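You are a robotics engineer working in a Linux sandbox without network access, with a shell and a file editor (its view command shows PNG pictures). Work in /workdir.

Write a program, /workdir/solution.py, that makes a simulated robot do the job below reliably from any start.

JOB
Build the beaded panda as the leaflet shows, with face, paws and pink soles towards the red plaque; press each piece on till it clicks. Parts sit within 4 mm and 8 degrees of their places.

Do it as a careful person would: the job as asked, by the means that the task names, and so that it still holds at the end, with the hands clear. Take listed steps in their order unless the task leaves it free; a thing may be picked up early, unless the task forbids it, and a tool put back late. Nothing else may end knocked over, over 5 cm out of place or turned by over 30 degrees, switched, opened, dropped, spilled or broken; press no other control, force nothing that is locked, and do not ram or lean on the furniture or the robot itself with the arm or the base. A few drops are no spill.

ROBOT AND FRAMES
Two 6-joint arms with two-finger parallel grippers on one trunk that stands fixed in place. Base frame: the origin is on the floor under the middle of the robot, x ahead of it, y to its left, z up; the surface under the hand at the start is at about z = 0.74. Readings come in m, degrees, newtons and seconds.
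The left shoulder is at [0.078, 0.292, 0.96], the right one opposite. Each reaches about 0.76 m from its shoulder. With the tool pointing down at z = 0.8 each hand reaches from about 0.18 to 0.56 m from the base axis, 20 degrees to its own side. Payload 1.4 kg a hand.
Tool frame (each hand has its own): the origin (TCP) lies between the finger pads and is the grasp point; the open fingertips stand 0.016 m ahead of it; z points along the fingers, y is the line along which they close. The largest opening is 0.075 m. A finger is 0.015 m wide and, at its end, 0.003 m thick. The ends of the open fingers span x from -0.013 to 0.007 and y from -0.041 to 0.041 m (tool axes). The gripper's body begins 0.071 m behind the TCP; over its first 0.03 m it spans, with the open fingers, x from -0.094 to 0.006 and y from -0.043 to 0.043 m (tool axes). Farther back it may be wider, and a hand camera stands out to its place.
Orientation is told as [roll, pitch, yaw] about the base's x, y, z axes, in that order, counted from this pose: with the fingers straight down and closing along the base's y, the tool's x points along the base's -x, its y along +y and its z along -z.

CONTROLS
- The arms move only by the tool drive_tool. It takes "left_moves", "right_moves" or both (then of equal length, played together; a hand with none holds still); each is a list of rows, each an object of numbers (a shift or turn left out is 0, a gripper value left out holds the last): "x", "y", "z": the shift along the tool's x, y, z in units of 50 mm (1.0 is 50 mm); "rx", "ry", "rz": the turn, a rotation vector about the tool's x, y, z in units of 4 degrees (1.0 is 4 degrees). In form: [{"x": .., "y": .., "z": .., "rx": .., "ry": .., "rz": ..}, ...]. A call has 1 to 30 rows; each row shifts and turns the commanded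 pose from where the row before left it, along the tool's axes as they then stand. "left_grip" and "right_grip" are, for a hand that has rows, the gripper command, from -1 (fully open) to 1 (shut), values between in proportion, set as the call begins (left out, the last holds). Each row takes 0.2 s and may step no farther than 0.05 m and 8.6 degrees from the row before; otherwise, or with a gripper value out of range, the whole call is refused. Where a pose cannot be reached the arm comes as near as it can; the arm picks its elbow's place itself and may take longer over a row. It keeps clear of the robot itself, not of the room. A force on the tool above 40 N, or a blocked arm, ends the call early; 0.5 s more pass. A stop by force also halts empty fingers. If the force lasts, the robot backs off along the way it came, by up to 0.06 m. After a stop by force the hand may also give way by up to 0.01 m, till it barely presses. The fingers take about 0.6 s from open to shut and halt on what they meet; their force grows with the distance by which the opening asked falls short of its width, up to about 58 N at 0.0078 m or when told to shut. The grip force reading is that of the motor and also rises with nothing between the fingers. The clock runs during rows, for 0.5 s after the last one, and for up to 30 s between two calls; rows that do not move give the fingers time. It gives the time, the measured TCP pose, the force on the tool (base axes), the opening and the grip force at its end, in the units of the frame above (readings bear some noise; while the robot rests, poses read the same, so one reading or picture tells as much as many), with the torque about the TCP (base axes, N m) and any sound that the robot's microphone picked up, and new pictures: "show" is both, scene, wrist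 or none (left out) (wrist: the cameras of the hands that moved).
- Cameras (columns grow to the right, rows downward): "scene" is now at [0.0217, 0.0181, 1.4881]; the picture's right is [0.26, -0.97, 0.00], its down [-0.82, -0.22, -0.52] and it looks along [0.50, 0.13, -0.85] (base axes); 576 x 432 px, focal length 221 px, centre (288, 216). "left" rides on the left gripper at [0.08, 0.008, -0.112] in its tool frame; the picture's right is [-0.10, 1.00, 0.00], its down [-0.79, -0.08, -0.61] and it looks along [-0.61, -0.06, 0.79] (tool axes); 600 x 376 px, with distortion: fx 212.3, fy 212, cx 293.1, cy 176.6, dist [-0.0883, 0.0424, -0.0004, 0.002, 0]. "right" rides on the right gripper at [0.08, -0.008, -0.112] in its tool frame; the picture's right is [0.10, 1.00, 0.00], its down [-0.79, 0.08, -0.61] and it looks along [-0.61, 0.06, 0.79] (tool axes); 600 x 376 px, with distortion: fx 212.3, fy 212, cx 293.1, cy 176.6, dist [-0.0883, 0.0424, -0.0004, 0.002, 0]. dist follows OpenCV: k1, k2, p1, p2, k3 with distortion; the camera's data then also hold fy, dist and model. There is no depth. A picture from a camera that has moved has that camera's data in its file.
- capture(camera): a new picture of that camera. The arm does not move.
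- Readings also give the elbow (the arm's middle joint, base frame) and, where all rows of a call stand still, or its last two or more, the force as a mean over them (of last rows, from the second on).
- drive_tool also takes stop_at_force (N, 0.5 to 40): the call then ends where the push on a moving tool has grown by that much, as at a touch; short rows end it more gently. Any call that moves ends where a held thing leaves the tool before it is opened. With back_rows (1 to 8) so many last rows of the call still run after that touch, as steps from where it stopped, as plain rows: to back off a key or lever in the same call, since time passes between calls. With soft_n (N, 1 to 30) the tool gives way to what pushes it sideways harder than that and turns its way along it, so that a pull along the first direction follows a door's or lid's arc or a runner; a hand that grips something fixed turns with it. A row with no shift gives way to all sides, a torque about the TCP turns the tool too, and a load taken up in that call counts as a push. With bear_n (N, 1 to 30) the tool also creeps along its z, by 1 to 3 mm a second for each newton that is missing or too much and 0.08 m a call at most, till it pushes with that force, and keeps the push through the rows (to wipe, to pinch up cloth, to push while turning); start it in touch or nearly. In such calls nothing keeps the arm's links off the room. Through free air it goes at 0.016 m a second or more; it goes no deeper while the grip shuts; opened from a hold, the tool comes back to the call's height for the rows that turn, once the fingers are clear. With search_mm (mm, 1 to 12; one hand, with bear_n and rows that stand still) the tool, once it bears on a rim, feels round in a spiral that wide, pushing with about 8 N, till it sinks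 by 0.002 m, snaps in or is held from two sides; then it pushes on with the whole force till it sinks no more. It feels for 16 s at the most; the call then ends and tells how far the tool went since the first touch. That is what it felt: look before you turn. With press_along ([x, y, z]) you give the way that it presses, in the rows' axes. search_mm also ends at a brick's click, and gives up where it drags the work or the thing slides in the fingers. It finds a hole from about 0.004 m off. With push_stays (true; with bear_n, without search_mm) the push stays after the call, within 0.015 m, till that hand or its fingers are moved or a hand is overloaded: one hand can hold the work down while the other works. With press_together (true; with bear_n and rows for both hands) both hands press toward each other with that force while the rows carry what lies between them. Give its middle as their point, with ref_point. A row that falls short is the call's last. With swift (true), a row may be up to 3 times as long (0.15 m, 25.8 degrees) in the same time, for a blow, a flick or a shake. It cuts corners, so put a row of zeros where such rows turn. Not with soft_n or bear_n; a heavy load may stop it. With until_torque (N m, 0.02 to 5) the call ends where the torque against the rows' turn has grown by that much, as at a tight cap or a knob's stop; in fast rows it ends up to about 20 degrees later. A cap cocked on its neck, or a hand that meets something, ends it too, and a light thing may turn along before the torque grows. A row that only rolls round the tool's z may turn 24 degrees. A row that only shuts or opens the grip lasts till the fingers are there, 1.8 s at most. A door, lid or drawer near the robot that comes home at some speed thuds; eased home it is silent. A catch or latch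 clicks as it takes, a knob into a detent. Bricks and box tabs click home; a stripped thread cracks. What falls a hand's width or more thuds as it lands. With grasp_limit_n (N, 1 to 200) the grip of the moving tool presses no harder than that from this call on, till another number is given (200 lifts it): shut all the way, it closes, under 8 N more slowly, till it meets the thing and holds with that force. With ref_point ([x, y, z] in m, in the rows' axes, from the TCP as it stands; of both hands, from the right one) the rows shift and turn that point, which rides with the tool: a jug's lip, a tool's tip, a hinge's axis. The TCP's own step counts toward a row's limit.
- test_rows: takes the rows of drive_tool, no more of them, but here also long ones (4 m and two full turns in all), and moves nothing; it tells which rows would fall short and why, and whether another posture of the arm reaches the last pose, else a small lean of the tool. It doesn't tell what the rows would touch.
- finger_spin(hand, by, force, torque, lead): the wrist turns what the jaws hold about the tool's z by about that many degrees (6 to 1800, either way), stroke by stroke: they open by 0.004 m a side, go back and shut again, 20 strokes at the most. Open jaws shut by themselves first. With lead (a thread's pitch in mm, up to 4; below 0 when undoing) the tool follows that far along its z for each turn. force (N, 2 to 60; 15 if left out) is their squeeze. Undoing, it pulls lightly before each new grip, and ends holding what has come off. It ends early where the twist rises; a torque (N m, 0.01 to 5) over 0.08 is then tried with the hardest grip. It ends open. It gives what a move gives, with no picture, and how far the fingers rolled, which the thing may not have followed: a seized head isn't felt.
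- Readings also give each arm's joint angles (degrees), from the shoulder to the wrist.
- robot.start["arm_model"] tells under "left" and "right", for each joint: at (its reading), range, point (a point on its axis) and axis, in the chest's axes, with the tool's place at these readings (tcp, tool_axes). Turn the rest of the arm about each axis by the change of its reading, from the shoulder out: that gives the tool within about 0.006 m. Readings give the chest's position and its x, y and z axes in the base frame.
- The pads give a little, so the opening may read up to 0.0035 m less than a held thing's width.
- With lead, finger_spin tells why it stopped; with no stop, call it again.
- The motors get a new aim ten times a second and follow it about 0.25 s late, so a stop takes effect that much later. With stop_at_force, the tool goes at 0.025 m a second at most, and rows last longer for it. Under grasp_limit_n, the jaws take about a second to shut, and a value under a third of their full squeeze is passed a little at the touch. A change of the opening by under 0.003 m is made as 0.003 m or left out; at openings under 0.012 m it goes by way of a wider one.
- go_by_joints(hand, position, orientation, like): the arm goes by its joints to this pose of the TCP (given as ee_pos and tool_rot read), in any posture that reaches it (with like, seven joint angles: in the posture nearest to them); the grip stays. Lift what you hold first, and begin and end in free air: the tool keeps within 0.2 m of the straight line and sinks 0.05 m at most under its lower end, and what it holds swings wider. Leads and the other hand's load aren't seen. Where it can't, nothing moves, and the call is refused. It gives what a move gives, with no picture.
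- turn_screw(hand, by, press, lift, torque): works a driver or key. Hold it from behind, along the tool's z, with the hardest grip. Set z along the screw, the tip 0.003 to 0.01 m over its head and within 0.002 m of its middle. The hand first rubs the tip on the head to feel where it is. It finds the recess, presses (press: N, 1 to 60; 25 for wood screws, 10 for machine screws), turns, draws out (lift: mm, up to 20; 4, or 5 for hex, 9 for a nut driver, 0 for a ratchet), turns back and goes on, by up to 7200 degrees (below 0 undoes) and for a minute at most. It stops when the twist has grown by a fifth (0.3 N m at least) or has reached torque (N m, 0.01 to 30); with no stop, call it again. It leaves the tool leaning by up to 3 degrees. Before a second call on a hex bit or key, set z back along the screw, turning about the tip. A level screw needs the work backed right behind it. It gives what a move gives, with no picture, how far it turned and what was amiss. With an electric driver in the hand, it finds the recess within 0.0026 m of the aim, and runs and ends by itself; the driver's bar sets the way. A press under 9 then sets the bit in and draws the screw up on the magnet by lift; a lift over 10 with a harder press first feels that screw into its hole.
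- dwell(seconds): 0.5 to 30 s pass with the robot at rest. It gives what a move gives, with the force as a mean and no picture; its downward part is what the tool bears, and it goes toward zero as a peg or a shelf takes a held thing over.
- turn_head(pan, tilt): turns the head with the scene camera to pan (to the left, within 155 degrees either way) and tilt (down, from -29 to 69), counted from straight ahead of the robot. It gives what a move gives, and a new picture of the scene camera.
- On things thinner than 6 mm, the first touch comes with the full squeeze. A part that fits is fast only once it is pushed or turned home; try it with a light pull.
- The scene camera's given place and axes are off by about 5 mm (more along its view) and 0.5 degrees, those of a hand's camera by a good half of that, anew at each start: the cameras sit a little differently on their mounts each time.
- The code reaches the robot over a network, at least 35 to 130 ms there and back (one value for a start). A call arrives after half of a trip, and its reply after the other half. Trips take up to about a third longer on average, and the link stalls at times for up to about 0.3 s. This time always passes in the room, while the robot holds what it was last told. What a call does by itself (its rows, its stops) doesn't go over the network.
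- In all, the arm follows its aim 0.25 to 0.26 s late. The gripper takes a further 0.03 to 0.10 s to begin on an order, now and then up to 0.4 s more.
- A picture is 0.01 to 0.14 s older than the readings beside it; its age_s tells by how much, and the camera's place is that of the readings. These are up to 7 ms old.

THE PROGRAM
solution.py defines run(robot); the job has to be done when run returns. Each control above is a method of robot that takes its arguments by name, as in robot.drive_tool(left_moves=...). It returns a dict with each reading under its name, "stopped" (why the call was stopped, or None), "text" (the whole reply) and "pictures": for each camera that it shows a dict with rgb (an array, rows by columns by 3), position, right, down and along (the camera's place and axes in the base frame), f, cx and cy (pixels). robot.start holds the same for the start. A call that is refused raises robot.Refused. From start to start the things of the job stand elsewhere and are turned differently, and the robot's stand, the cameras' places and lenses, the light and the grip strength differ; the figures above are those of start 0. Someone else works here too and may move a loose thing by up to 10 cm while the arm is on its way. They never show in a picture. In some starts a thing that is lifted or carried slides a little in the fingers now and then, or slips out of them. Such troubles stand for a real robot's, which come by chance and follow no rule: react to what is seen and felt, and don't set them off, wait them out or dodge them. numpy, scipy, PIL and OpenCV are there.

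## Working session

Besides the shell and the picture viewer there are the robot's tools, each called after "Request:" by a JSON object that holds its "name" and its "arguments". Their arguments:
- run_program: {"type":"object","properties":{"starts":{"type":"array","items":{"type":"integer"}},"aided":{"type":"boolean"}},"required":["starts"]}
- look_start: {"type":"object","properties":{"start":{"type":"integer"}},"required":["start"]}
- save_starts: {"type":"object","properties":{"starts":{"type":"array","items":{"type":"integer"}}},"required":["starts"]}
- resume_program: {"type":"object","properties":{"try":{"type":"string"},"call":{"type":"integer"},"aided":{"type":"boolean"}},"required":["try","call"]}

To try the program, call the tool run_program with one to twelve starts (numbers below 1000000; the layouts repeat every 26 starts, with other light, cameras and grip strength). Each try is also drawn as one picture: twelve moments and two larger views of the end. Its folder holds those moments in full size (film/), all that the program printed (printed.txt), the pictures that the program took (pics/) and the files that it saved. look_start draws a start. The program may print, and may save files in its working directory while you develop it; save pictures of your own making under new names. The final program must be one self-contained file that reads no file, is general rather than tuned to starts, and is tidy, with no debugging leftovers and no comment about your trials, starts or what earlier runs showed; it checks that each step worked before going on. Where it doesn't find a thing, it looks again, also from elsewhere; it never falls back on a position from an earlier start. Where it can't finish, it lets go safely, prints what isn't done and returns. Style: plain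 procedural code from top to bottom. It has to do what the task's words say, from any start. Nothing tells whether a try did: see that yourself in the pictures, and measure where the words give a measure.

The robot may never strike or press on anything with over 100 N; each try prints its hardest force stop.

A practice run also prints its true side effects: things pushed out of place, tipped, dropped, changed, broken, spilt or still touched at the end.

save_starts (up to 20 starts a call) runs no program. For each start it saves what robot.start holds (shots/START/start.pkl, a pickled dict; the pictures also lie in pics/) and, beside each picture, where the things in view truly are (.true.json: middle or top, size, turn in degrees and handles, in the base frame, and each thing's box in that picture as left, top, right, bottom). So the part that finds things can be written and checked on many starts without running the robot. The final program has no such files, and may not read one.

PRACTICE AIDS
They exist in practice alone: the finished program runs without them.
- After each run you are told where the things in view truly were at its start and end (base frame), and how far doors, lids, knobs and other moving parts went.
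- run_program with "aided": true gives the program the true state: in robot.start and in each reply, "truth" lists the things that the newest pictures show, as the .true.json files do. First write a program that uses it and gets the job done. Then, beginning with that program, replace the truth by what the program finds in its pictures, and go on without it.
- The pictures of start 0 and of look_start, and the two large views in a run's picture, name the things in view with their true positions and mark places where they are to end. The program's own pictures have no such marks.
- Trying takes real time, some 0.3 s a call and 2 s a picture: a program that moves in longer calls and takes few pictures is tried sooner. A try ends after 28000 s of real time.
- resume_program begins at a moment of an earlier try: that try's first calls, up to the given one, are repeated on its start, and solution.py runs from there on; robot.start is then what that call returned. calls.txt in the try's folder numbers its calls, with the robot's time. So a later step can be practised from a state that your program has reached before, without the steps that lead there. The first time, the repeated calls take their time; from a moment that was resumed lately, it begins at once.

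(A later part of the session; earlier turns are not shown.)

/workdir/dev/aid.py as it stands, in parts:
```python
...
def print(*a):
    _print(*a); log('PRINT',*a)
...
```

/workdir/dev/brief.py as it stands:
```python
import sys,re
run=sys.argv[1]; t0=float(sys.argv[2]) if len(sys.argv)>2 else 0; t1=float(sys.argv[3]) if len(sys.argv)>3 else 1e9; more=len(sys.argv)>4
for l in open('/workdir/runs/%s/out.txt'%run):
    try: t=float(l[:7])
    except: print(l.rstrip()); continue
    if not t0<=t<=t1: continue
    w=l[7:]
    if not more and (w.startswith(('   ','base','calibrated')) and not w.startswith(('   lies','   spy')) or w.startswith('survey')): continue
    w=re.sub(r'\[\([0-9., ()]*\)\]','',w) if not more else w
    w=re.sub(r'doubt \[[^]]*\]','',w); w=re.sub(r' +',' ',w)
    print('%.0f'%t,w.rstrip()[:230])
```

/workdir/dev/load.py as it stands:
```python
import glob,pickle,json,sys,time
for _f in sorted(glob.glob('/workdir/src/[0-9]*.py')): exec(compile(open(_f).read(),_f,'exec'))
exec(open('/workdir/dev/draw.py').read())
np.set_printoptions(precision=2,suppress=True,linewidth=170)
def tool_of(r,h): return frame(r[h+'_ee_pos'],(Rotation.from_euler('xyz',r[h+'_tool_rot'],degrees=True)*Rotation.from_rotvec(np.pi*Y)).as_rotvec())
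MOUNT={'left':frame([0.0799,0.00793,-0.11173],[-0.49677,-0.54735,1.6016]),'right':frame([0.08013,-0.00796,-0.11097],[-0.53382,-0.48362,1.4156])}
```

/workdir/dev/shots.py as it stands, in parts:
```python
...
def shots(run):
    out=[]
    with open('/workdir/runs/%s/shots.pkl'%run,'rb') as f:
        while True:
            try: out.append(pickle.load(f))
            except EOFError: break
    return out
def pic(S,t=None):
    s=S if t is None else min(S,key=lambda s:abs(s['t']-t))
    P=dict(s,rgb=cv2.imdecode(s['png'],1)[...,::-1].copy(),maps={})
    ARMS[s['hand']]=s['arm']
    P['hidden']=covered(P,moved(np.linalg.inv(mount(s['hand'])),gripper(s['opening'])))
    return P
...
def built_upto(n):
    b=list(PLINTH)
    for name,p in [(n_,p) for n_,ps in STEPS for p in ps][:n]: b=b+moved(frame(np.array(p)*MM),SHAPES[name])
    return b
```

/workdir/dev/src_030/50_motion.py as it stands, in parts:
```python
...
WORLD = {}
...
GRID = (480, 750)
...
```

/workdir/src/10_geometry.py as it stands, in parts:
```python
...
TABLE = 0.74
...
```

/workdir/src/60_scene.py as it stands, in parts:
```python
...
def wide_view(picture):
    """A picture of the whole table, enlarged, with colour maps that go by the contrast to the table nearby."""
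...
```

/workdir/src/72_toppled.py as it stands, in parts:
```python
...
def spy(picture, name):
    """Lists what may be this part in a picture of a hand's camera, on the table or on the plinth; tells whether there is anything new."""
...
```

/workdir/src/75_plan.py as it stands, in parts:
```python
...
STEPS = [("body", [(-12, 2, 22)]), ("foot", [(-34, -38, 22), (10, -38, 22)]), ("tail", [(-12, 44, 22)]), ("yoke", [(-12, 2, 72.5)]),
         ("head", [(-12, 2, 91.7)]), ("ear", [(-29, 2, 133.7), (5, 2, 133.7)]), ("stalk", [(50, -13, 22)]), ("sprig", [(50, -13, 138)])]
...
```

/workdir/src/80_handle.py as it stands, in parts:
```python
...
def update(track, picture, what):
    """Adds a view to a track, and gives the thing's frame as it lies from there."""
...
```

View /tmp/m.png

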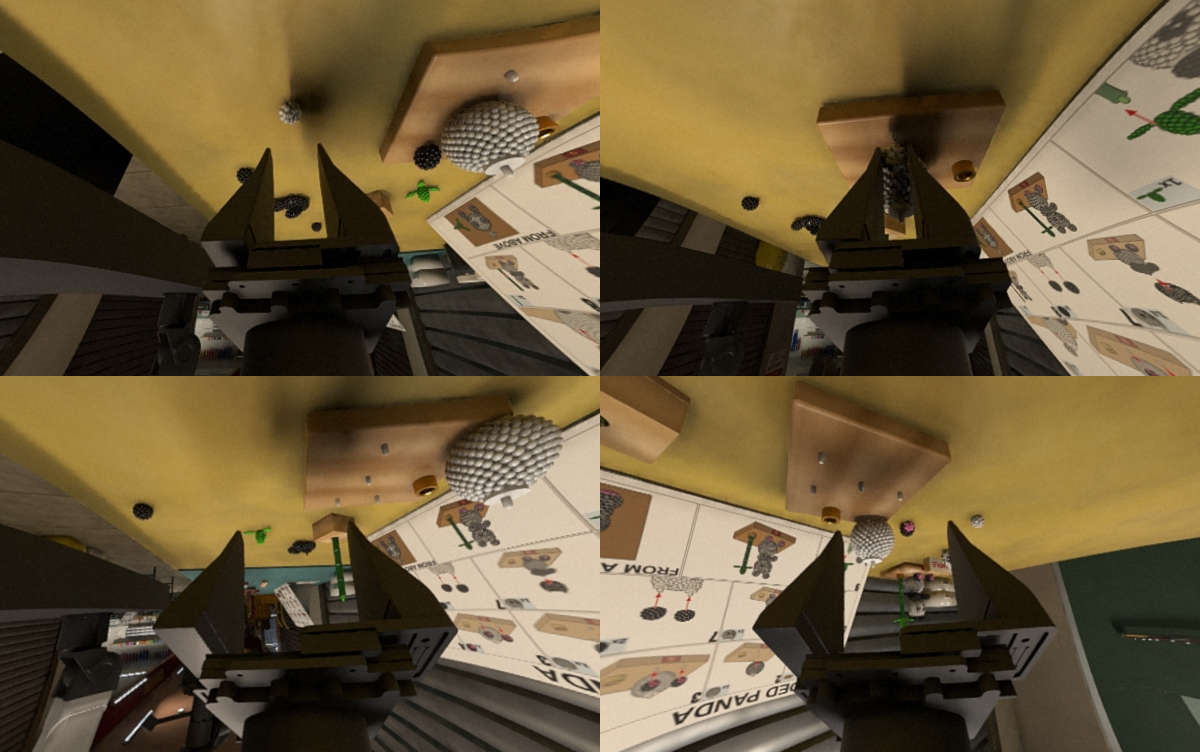

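```bash
cd /workdir; cat dev/slips.py; for r in 021 022 023 024 025 026 027 030; do python dev/slips.py $r 2>&1 | cut -c1-220; done
```

```text
import glob,re,sys
for f in sorted(glob.glob('/workdir/runs/0*/out.txt')):
    if f.split('/')[-2][:3]<sys.argv[1]: continue
    seq=[];last=None
    for l in open(f):
        m=re.match(r'\s*([\d.]+)\s+load (\w+)',l)
        if 'located' in l: last=None
        if m and last is None: last=float(m.group(1)); seq.append(m.group(2)[:2])
        if 'PRINT' in l and ('left the tool' in l or 'slipped' in l):
            t=float(l.split()[0]); seq.append('<SLIP %s>'%('lift' if last is None else '%.1f'%(t-last)))
        if 'PRINT' in l and 'has slid' in l: seq.append('<slid>')
    print(f.split('/')[-2],' '.join(seq))
021_start0 bo fo fo ta yo yo <slid> yo yo <slid> yo <SLIP 2.4> <SLIP lift>
021_start1 bo <slid> bo <slid> bo <slid> bo <slid> bo <slid> <SLIP 33.0> bo fo fo
021_start11 <SLIP lift> bo bo fo fo ta yo he he he <SLIP 99.1> he he he he he he he he
021_start17 bo fo fo ta yo
021_start19 bo <slid> bo fo fo fo ta yo <SLIP 13.8> yo he he he he <SLIP 104.2>
021_start8 bo <slid> bo <slid> bo fo fo fo ta yo he he he ea
022_start0 
022_start12 ea ea ta ta ta fo fo fo yo yo yo sp sp sp he he
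022_start13 fo fo fo yo yo yo sp sp sp he he he bo bo bo st
022_start14 sp sp he he he bo bo bo st ea ea ta ta ta
022_start15 bo bo bo st ea ea ea ta fo fo fo yo <SLIP 1.9> yo <SLIP 2.4>
022_start17 
022_start19 
022_start2 st sp he he he bo bo ea ta ta ta fo fo fo
022_start3 st sp he he he bo bo bo ea ea ta ta ta fo fo fo
022_start4 st sp he he he bo bo bo ea ea ea ta ta ta fo fo
022_start5 st sp he he he bo bo bo ea ea ta ta ta
022_start8 
023_start26 bo fo fo ta yo yo he ea ea ea st sp
023_start27 bo <SLIP 4.3> bo <SLIP 3.1> bo bo
023_start28 bo bo fo fo fo ta
023_start29 bo fo fo fo ta yo he ea ea st sp
023_start30 bo fo fo fo fo ta yo he ea ea st sp
023_start31 bo <SLIP 2.7> bo bo <slid> bo <SLIP 1.7> bo <SLIP 91.3>
023_start32 
023_start33 bo
023_start34 bo fo fo fo
023_start35 bo fo fo ta yo yo he ea ea st
023_start36 bo fo fo fo ta yo he ea ea st sp
023_start37 bo fo fo ta yo yo
026_start26 
027_start26 
028_start26 
029_start10 yo ta
029_start11 yo ta
029_start13 bo ea ta
029_start14 he fo sp
029_start6 bo ta
029_start7 bo ea ta
029_start8 he fo sp
029_start9 he fo sp
030_start38 bo fo fo fo <SLIP 3.1> fo fo fo fo fo fo
030_start39 bo fo fo fo fo ta ta yo <slid> yo yo he he he ea ea st sp
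030_start40 bo fo fo fo <SLIP 2.4> fo fo fo fo
030_start41 bo fo fo ta ta yo yo he ea ea st sp
030_start42 bo fo <SLIP 7.2> fo fo fo ta yo yo yo he ea ea st sp
030_start43 bo fo fo ta yo he ea ea st sp
030_start44 bo fo fo ta yo he ea ea st sp sp
030_start45 bo fo fo fo ta yo he ea ea st sp sp
030_start46 bo fo fo ta yo he ea ea st <SLIP 4.7>
030_start47 bo fo fo fo ta yo yo he ea ea st sp
030_start48 bo fo fo fo ta ta yo yo he ea ea st sp
030_start49 bo fo fo fo ta yo he ea ea st sp
031_start0 st <SLIP 13.2> st sp <SLIP 9.9> sp
031_start1 bo fo <SLIP 13.3> fo <SLIP 15.4> fo <SLIP 15.2> <slid>
031_start10 bo <SLIP 18.0>
031_start11 bo yo he <SLIP 9.8> he he ea <SLIP 8.6> ea <SLIP 10.6>
031_start2 bo <SLIP 12.1> bo yo yo <SLIP 9.3> yo he <SLIP 11.2> he
031_start3 st <SLIP 8.9> st <SLIP 11.4> st sp <SLIP 14.2> sp
031_start4 bo <SLIP 14.4>
031_start5 bo yo yo he <SLIP 13.2> he ea <SLIP 12.4> ea <SLIP 14.7>
031_start6 st <SLIP 10.5> st st sp <SLIP 10.6>
031_start7 bo fo <SLIP 12.9> fo <SLIP 10.8> fo fo fo ta <SLIP 8.7> ta <slid> ta <SLIP 93.7>
031_start8 bo <SLIP 0.0> bo <SLIP 11.3> bo yo <SLIP 12.7> yo he <SLIP 14.1> he
031_start9 st <SLIP 13.8>
022_start0 
022_start12 ea ea ta ta ta fo fo fo yo yo yo sp sp sp he he
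022_start13 fo fo fo yo yo yo sp sp sp he he he bo bo bo st
022_start14 sp sp he he he bo bo bo st ea ea ta ta ta
022_start15 bo bo bo st ea ea ea ta fo fo fo yo <SLIP 1.9> yo <SLIP 2.4>
022_start17 
022_start19 
022_start2 st sp he he he bo bo ea ta ta ta fo fo fo
022_start3 st sp he he he bo bo bo ea ea ta ta ta fo fo fo
022_start4 st sp he he he bo bo bo ea ea ea ta ta ta fo fo
022_start5 st sp he he he bo bo bo ea ea ta ta ta
022_start8 
023_start26 bo fo fo ta yo yo he ea ea ea st sp
023_start27 bo <SLIP 4.3> bo <SLIP 3.1> bo bo
023_start28 bo bo fo fo fo ta
023_start29 bo fo fo fo ta yo he ea ea st sp
023_start30 bo fo fo fo fo ta yo he ea ea st sp
023_start31 bo <SLIP 2.7> bo bo <slid> bo <SLIP 1.7> bo <SLIP 91.3>
023_start32 
023_start33 bo
023_start34 bo fo fo fo
023_start35 bo fo fo ta yo yo he ea ea st
023_start36 bo fo fo fo ta yo he ea ea st sp
023_start37 bo fo fo ta yo yo
026_start26 
027_start26 
028_start26 
029_start10 yo ta
029_start11 yo ta
029_start13 bo ea ta
029_start14 he fo sp
029_start6 bo ta
029_start7 bo ea ta
029_start8 he fo sp
029_start9 he fo sp
030_start38 bo fo fo fo <SLIP 3.1> fo fo fo fo fo fo
030_start39 bo fo fo fo fo ta ta yo <slid> yo yo he he he ea ea st sp
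030_start40 bo fo fo fo <SLIP 2.4> fo fo fo fo
030_start41 bo fo fo ta ta yo yo he ea ea st sp
030_start42 bo fo <SLIP 7.2> fo fo fo ta yo yo yo he ea ea st sp
030_start43 bo fo fo ta yo he ea ea st sp
030_start44 bo fo fo ta yo he ea ea st sp sp
030_start45 bo fo fo fo ta yo he ea ea st sp sp
030_start46 bo fo fo ta yo he ea ea st <SLIP 4.7>
030_start47 bo fo fo fo ta yo yo he ea ea st sp
030_start48 bo fo fo fo ta ta yo yo he ea ea st sp
030_start49 bo fo fo fo ta yo he ea ea st sp
031_start0 st <SLIP 13.2> st sp <SLIP 9.9> sp
031_start1 bo fo <SLIP 13.3> fo <SLIP 15.4> fo <SLIP 15.2> <slid>
031_start10 bo <SLIP 18.0>
031_start11 bo yo he <SLIP 9.8> he he ea <SLIP 8.6> ea <SLIP 10.6>
031_start2 bo <SLIP 12.1> bo yo yo <SLIP 9.3> yo he <SLIP 11.2> he
031_start3 st <SLIP 8.9> st <SLIP 11.4> st sp <SLIP 14.2> sp
031_start4 bo <SLIP 14.4>
031_start5 bo yo yo he <SLIP 13.2> he ea <SLIP 12.4> ea <SLIP 14.7>
031_start6 st <SLIP 10.5> st st sp <SLIP 10.6>
031_start7 bo fo <SLIP 12.9> fo <SLIP 10.8> fo fo fo ta <SLIP 8.7> ta <slid> ta <SLIP 93.7>
031_start8 bo <SLIP 0.0> bo <SLIP 11.3> bo yo <SLIP 12.7> yo he <SLIP 14.1> he
031_start9 st <SLIP 13.8>
023_start26 bo fo fo ta yo yo he ea ea ea st sp
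023_start27 bo <SLIP 4.3> bo <SLIP 3.1> bo bo
023_start28 bo bo fo fo fo ta
023_start29 bo fo fo fo ta yo he ea ea st sp
023_start30 bo fo fo fo fo ta yo he ea ea st sp
023_start31 bo <SLIP 2.7> bo bo <slid> bo <SLIP 1.7> bo <SLIP 91.3>
023_start32 
023_start33 bo
023_start34 bo fo fo fo
023_start35 bo fo fo ta yo yo he ea ea st
023_start36 bo fo fo fo ta yo he ea ea st sp
023_start37 bo fo fo ta yo yo
026_start26 
027_start26 
028_start26 
029_start10 yo ta
029_start11 yo ta
029_start13 bo ea ta
029_start14 he fo sp
029_start6 bo ta
029_start7 bo ea ta
029_start8 he fo sp
029_start9 he fo sp
030_start38 bo fo fo fo <SLIP 3.1> fo fo fo fo fo fo
030_start39 bo fo fo fo fo ta ta yo <slid> yo yo he he he ea ea st sp
030_start40 bo fo fo fo <SLIP 2.4> fo fo fo fo
030_start41 bo fo fo ta ta yo yo he ea ea st sp
030_start42 bo fo <SLIP 7.2> fo fo fo ta yo yo yo he ea ea st sp
030_start43 bo fo fo ta yo he ea ea st sp
030_start44 bo fo fo ta yo he ea ea st sp sp
030_start45 bo fo fo fo ta yo he ea ea st sp sp
030_start46 bo fo fo ta yo he ea ea st <SLIP 4.7>
030_start47 bo fo fo fo ta yo yo he ea ea st sp
030_start48 bo fo fo fo ta ta yo yo he ea ea st sp
030_start49 bo fo fo fo ta yo he ea ea st sp
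031_start0 st <SLIP 13.2> st sp <SLIP 9.9> sp
031_start1 bo fo <SLIP 13.3> fo <SLIP 15.4> fo <SLIP 15.2> <slid>
031_start10 bo <SLIP 18.0>
031_start11 bo yo he <SLIP 9.8> he he ea <SLIP 8.6> ea <SLIP 10.6>
031_start2 bo <SLIP 12.1> bo yo yo <SLIP 9.3> yo he <SLIP 11.2> he
031_start3 st <SLIP 8.9> st <SLIP 11.4> st sp <SLIP 14.2> sp
031_start4 bo <SLIP 14.4>
031_start5 bo yo yo he <SLIP 13.2> he ea <SLIP 12.4> ea <SLIP 14.7>
031_start6 st <SLIP 10.5> st st sp <SLIP 10.6>
031_start7 bo fo <SLIP 12.9> fo <SLIP 10.8> fo fo fo ta <SLIP 8.7> ta <slid> ta <SLIP 93.7>
031_start8 bo <SLIP 0.0> bo <SLIP 11.3> bo yo <SLIP 12.7> yo he <SLIP 14.1> he
031_start9 st <SLIP 13.8>
026_start26 
027_start26 
028_start26 
029_start10 yo ta
029_start11 yo ta
029_start13 bo ea ta
029_start14 he fo sp
029_start6 bo ta
029_start7 bo ea ta
029_start8 he fo sp
029_start9 he fo sp
030_start38 bo fo fo fo <SLIP 3.1> fo fo fo fo fo fo
030_start39 bo fo fo fo fo ta ta yo <slid> yo yo he he he ea ea st sp
030_start40 bo fo fo fo <SLIP 2.4> fo fo fo fo
030_start41 bo fo fo ta ta yo yo he ea ea st sp
030_start42 bo fo <SLIP 7.2> fo fo fo ta yo yo yo he ea ea st sp
030_start43 bo fo fo ta yo he ea ea st sp
030_start44 bo fo fo ta yo he ea ea st sp sp
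030_start45 bo fo fo fo ta yo he ea ea st sp sp
030_start46 bo fo fo ta yo he ea ea st <SLIP 4.7>
030_start47 bo fo fo fo ta yo yo he ea ea st sp
030_start48 bo fo fo fo ta ta yo yo he ea ea st sp
030_start49 bo fo fo fo ta yo he ea ea st sp
031_start0 st <SLIP 13.2> st sp <SLIP 9.9> sp
031_start1 bo fo <SLIP 13.3> fo <SLIP 15.4> fo <SLIP 15.2> <slid>
031_start10 bo <SLIP 18.0>
031_start11 bo yo he <SLIP 9.8> he he ea <SLIP 8.6> ea <SLIP 10.6>
031_start2 bo <SLIP 12.1> bo yo yo <SLIP 9.3> yo he <SLIP 11.2> he
031_start3 st <SLIP 8.9> st <SLIP 11.4> st sp <SLIP 14.2> sp
031_start4 bo <SLIP 14.4>
031_start5 bo yo yo he <SLIP 13.2> he ea <SLIP 12.4> ea <SLIP 14.7>
031_start6 st <SLIP 10.5> st st sp <SLIP 10.6>
031_start7 bo fo <SLIP 12.9> fo <SLIP 10.8> fo fo fo ta <SLIP 8.7> ta <slid> ta <SLIP 93.7>
031_start8 bo <SLIP 0.0> bo <SLIP 11.3> bo yo <SLIP 12.7> yo he <SLIP 14.1> he
031_start9 st <SLIP 13.8>
026_start26 
027_start26 
028_start26 
029_start10 yo ta
029_start11 yo ta
029_start13 bo ea ta
029_start14 he fo sp
029_start6 bo ta
029_start7 bo ea ta
029_start8 he fo sp
029_start9 he fo sp
030_start38 bo fo fo fo <SLIP 3.1> fo fo fo fo fo fo
030_start39 bo fo fo fo fo ta ta yo <slid> yo yo he he he ea ea st sp
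030_start40 bo fo fo fo <SLIP 2.4> fo fo fo fo
030_start41 bo fo fo ta ta yo yo he ea ea st sp
030_start42 bo fo <SLIP 7.2> fo fo fo ta yo yo yo he ea ea st sp
030_start43 bo fo fo ta yo he ea ea st sp
030_start44 bo fo fo ta yo he ea ea st sp sp
030_start45 bo fo fo fo ta yo he ea ea st sp sp
030_start46 bo fo fo ta yo he ea ea st <SLIP 4.7>
030_start47 bo fo fo fo ta yo yo he ea ea st sp
030_start48 bo fo fo fo ta ta yo yo he ea ea st sp
030_start49 bo fo fo fo ta yo he ea ea st sp
031_start0 st <SLIP 13.2> st sp <SLIP 9.9> sp
031_start1 bo fo <SLIP 13.3> fo <SLIP 15.4> fo <SLIP 15.2> <slid>
031_start10 bo <SLIP 18.0>
031_start11 bo yo he <SLIP 9.8> he he ea <SLIP 8.6> ea <SLIP 10.6>
031_start2 bo <SLIP 12.1> bo yo yo <SLIP 9.3> yo he <SLIP 11.2> he
031_start3 st <SLIP 8.9> st <SLIP 11.4> st sp <SLIP 14.2> sp
031_start4 bo <SLIP 14.4>
031_start5 bo yo yo he <SLIP 13.2> he ea <SLIP 12.4> ea <SLIP 14.7>
031_start6 st <SLIP 10.5> st st sp <SLIP 10.6>
031_start7 bo fo <SLIP 12.9> fo <SLIP 10.8> fo fo fo ta <SLIP 8.7> ta <slid> ta <SLIP 93.7>
031_start8 bo <SLIP 0.0> bo <SLIP 11.3> bo yo <SLIP 12.7> yo he <SLIP 14.1> he
031_start9 st <SLIP 13.8>
026_start26 
027_start26 
028_start26 
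029_start10 yo ta
029_start11 yo ta
029_start13 bo ea ta
029_start14 he fo sp
029_start6 bo ta
029_start7 bo ea ta
029_start8 he fo sp
029_start9 he fo sp
030_start38 bo fo fo fo <SLIP 3.1> fo fo fo fo fo fo
030_start39 bo fo fo fo fo ta ta yo <slid> yo yo he he he ea ea st sp
030_start40 bo fo fo fo <SLIP 2.4> fo fo fo fo
030_start41 bo fo fo ta ta yo yo he ea ea st sp
030_start42 bo fo <SLIP 7.2> fo fo fo ta yo yo yo he ea ea st sp
030_start43 bo fo fo ta yo he ea ea st sp
030_start44 bo fo fo ta yo he ea ea st sp sp
030_start45 bo fo fo fo ta yo he ea ea st sp sp
030_start46 bo fo fo ta yo he ea ea st <SLIP 4.7>
030_start47 bo fo fo fo ta yo yo he ea ea st sp
030_start48 bo fo fo fo ta ta yo yo he ea ea st sp
030_start49 bo fo fo fo ta yo he ea ea st sp
031_start0 st <SLIP 13.2> st sp <SLIP 9.9> sp
031_start1 bo fo <SLIP 13.3> fo <SLIP 15.4> fo <SLIP 15.2> <slid>
031_start10 bo <SLIP 18.0>
031_start11 bo yo he <SLIP 9.8> he he ea <SLIP 8.6> ea <SLIP 10.6>
031_start2 bo <SLIP 12.1> bo yo yo <SLIP 9.3> yo he <SLIP 11.2> he
031_start3 st <SLIP 8.9> st <SLIP 11.4> st sp <SLIP 14.2> sp
031_start4 bo <SLIP 14.4>
031_start5 bo yo yo he <SLIP 13.2> he ea <SLIP 12.4> ea <SLIP 14.7>
031_start6 st <SLIP 10.5> st st sp <SLIP 10.6>
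031_start7 bo fo <SLIP 12.9> fo <SLIP 10.8> fo fo fo ta <SLIP 8.7> ta <slid> ta <SLIP 93.7>
031_start8 bo <SLIP 0.0> bo <SLIP 11.3> bo yo <SLIP 12.7> yo he <SLIP 14.1> he
031_start9 st <SLIP 13.8>
027_start26 
028_start26 
029_start10 yo ta
029_start11 yo ta
029_start13 bo ea ta
029_start14 he fo sp
029_start6 bo ta
029_start7 bo ea ta
029_start8 he fo sp
029_start9 he fo sp
030_start38 bo fo fo fo <SLIP 3.1> fo fo fo fo fo fo
030_start39 bo fo fo fo fo ta ta yo <slid> yo yo he he he ea ea st sp
030_start40 bo fo fo fo <SLIP 2.4> fo fo fo fo
030_start41 bo fo fo ta ta yo yo he ea ea st sp
030_start42 bo fo <SLIP 7.2> fo fo fo ta yo yo yo he ea ea st sp
030_start43 bo fo fo ta yo he ea ea st sp
030_start44 bo fo fo ta yo he ea ea st sp sp
030_start45 bo fo fo fo ta yo he ea ea st sp sp
030_start46 bo fo fo ta yo he ea ea st <SLIP 4.7>
030_start47 bo fo fo fo ta yo yo he ea ea st sp
030_start48 bo fo fo fo ta ta yo yo he ea ea st sp
030_start49 bo fo fo fo ta yo he ea ea st sp
031_start0 st <SLIP 13.2> st sp <SLIP 9.9> sp
031_start1 bo fo <SLIP 13.3> fo <SLIP 15.4> fo <SLIP 15.2> <slid>
031_start10 bo <SLIP 18.0>
031_start11 bo yo he <SLIP 9.8> he he ea <SLIP 8.6> ea <SLIP 10.6>
031_start2 bo <SLIP 12.1> bo yo yo <SLIP 9.3> yo he <SLIP 11.2> he
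031_start3 st <SLIP 8.9> st <SLIP 11.4> st sp <SLIP 14.2> sp
031_start4 bo <SLIP 14.4>
031_start5 bo yo yo he <SLIP 13.2> he ea <SLIP 12.4> ea <SLIP 14.7>
031_start6 st <SLIP 10.5> st st sp <SLIP 10.6>
031_start7 bo fo <SLIP 12.9> fo <SLIP 10.8> fo fo fo ta <SLIP 8.7> ta <slid> ta <SLIP 93.7>
031_start8 bo <SLIP 0.0> bo <SLIP 11.3> bo yo <SLIP 12.7> yo he <SLIP 14.1> he
031_start9 st <SLIP 13.8>
030_start38 bo fo fo fo <SLIP 3.1> fo fo fo fo fo fo
030_start39 bo fo fo fo fo ta ta yo <slid> yo yo he he he ea ea st sp
030_start40 bo fo fo fo <SLIP 2.4> fo fo fo fo
030_start41 bo fo fo ta ta yo yo he ea ea st sp
030_start42 bo fo <SLIP 7.2> fo fo fo ta yo yo yo he ea ea st sp
030_start43 bo fo fo ta yo he ea ea st sp
030_start44 bo fo fo ta yo he ea ea st sp sp
030_start45 bo fo fo fo ta yo he ea ea st sp sp
030_start46 bo fo fo ta yo he ea ea st <SLIP 4.7>
030_start47 bo fo fo fo ta yo yo he ea ea st sp
030_start48 bo fo fo fo ta ta yo yo he ea ea st sp
030_start49 bo fo fo fo ta yo he ea ea st sp
031_start0 st <SLIP 13.2> st sp <SLIP 9.9> sp
031_start1 bo fo <SLIP 13.3> fo <SLIP 15.4> fo <SLIP 15.2> <slid>
031_start10 bo <SLIP 18.0>
031_start11 bo yo he <SLIP 9.8> he he ea <SLIP 8.6> ea <SLIP 10.6>
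031_start2 bo <SLIP 12.1> bo yo yo <SLIP 9.3> yo he <SLIP 11.2> he
031_start3 st <SLIP 8.9> st <SLIP 11.4> st sp <SLIP 14.2> sp
031_start4 bo <SLIP 14.4>
031_start5 bo yo yo he <SLIP 13.2> he ea <SLIP 12.4> ea <SLIP 14.7>
031_start6 st <SLIP 10.5> st st sp <SLIP 10.6>
031_start7 bo fo <SLIP 12.9> fo <SLIP 10.8> fo fo fo ta <SLIP 8.7> ta <slid> ta <SLIP 93.7>
031_start8 bo <SLIP 0.0> bo <SLIP 11.3> bo yo <SLIP 12.7> yo he <SLIP 14.1> he
031_start9 st <SLIP 13.8>
```

```bash
cd /workdir; grep survey runs/031_start4/out.txt | sed -n 4,5p | cut -c1-330; cat > /tmp/t5.py <<'E'
exec(open('dev/shots.py').read())
def setup(n,fallen=()):
    flat=[(n_,[p]) for n_,ps in STEPS for p in ps]
    WORLD.update(steps=flat[n:],built=built_upto(n),fallen=set(fallen),things=[],base_seen=None,hand='left',clutter=np.full(GRID,TABLE))
S=shots('031_start4'); setup(0,['body'])
_fp=find_parts
def find_parts(p,t):
    r=_fp(p,t); print('     ',['%s(%d,%d)%s'%(t['name'],*t['pose'][:2,3]*1e3,np.round(list(t['scores'].values()),2)) for t in r if t['name'] in ('body','head')]); return r
ims=[]
for s in S:
    if s['t'] and any(abs(s['t']-t)<3 for t in (241,252,262,364,376,424)):
        P=pic(s); WORLD['base']=s['base']; WORLD['things']=[]
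        print('%.0f'%s['t'],P['camera'][:3,3],spy(P,'body'))
        W=wide_view(P); ims.append(cv2.resize(np.hstack([W['rgb'],(np.dstack([W['maps']['white'],W['maps']['table'],W['hidden']])*255).astype(np.uint8)]),None,fx=.25,fy=.25,interpolation=cv2.INTER_AREA))
cv2.imwrite('/tmp/m.png',np.vstack([np.hstack(ims[i:i+2]) for i in (0,2,4)])[...,::-1])
E
OMP_NUM_THREADS=1 python /tmp/t5.py
```

```text
 128.4 survey base [460.6  43.5 740. ] yaw 15.0 yoke(477,-231)0.74 head(537,348)0.71 stalk(486,-108)0.60 sprig(371,-158)0.73 body(524,104)0.57 tail(429,235)0.75 ear(220,-78)0.58 ear(197,182)0.54 foot(512,169)0.54 ear(564,171)0.50
 167.2 survey base [460.6  43.5 740. ] yaw 15.0 yoke(477,-231)0.74 head?(537,348)0.71 stalk(486,-108)0.61 sprig(372,-158)0.72 body(524,104)0.58 tail(429,235)0.74 ear(220,-78)0.62 ear(197,182)0.55 foot(513,168)0.51 ear(564,171)0.50
      []
      []
242 [0.45 0.25 0.87] False
      ['head(516,330)[0.21 0.34]']
      []
253 [0.22 0.02 0.86] False
      []
      []
263 [0.24 0.21 0.86] False
      []
      []
366 [0.33 0.19 0.88] False
      ['body(553,143)[0.32 0.29]']
      ['head(519,115)[0.31 0.32]']
378 [ 0.32 -0.05  0.89] True
      []
      []
425 [0.26 0.36 0.87] False
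```

View /tmp/m.png

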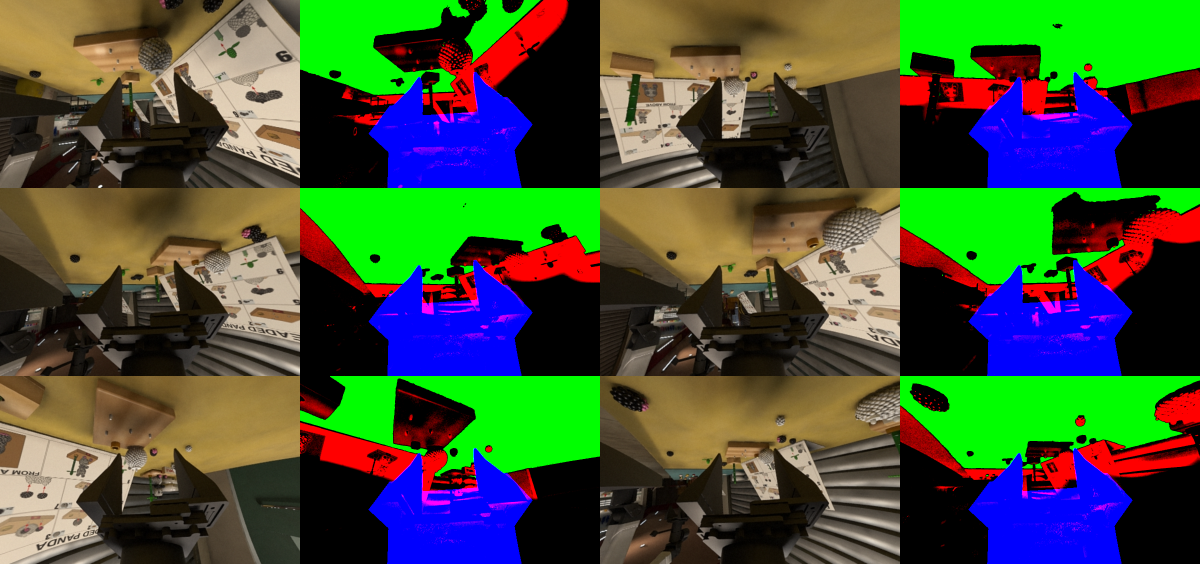

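```bash
cd /workdir; python dev/brief.py 031_start7 1529 1601 m | grep -E "sink|press" | cut -c1-90; grep -n "does not go on" runs/031_start11/out.txt; T=$(grep "does not go on" runs/031_start11/out.txt | awk '{print $1}'); python dev/brief.py 031_start11 $(python -c "print($T-125)") $T m | grep -E "sink to -|press|load|plan|FALLEN|located" | cut -c1-150 | tail -22
```

```text
1533  sink to -2.0 False off [2.5 0.1 9.2] F [-0.3, -0.9, -1.0]
1541  sink to -2.0 False off [ 0.2 -0.5 7.8] F [3.5, -0.2, 1.5]
1549  sink to -2.0 False off [0.9 0.4 7.2] F [-1.2, 0.2, -0.2]
1556  sink to -2.0 False off [ 0.3 -0.9 8.1] F [-2.3, 1.4, 5.5]
1564  sink to -2.0 False off [-0.5 0.8 8.4] F [-0.4, -0.3, 6.3]
1572  sink to -2.0 False off [-0.3 0.3 8.5] F [0.6, 0.0, 2.3]
1582  sink to -2.0 False off [-0.1 0.5 7.8] F [-3.7, 1.3, 4.3]
1590  sink to -2.0 False off [-0.1 -0.7 8.5] F [-1.5, 2.3, 2.0]
1598  sink to -2.0 False off [ 1.8 -0.3 9.2] F [-0.5, 0.3, 0.2]
123: 717.7 PRINT the head does not go on
611 located left head [392.7 208.4 739.8] yaw 170.5 [(0.85, 0), (0.67, 1)] TRUE-est [-2.1 -4.7 0.2] yaw -1.5 tilt 0
611 plan head left 0.7 (-12, 2, 91.7) grasp [80.5 10. ] [-12. 2. 91.7] yaw 0.0 tilt 0 -> 0
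635  load head w 52.2 shift(tool) [ 0.3 -0.1 -0.3] turn(tool) [-0.1 0.2 0.9] match 0.93 n 55 TRUE-est [-2.8 -3. -0. ] yaw -0.8 tilt 0
650  sink to -2.0 False off [ 0.4 -0.4 9.8] F [1.1, 0.4, 1.7]
659  sink to -2.0 False off [ 1.1 -0.1 9.2] F [-1.9, 0.1, 0.2]
666  sink to -2.0 False off [-1.8 0.7 9.6] F [0.0, 1.4, 1.7]
674  sink to -2.0 False off [-1.4 1. 9.5] F [-0.6, 0.1, 1.3]
681  sink to -2.0 False off [-0.4 0.8 9.1] F [-1.8, 0.8, 2.2]
690  sink to -2.0 False off [-1.4 0.1 8.4] F [1.3, -1.7, 4.1]
698  sink to -2.0 False off [2. 0.2 9. ] F [1.4, 0.9, 1.6]
706  sink to -2.0 False off [0.6 0.8 9.4] F [-0.2, 0.8, 3.3]
715  sink to -2.0 False off [-1.3 -0.3 9.3] F [-0.8, 0.5, 2.9]
```

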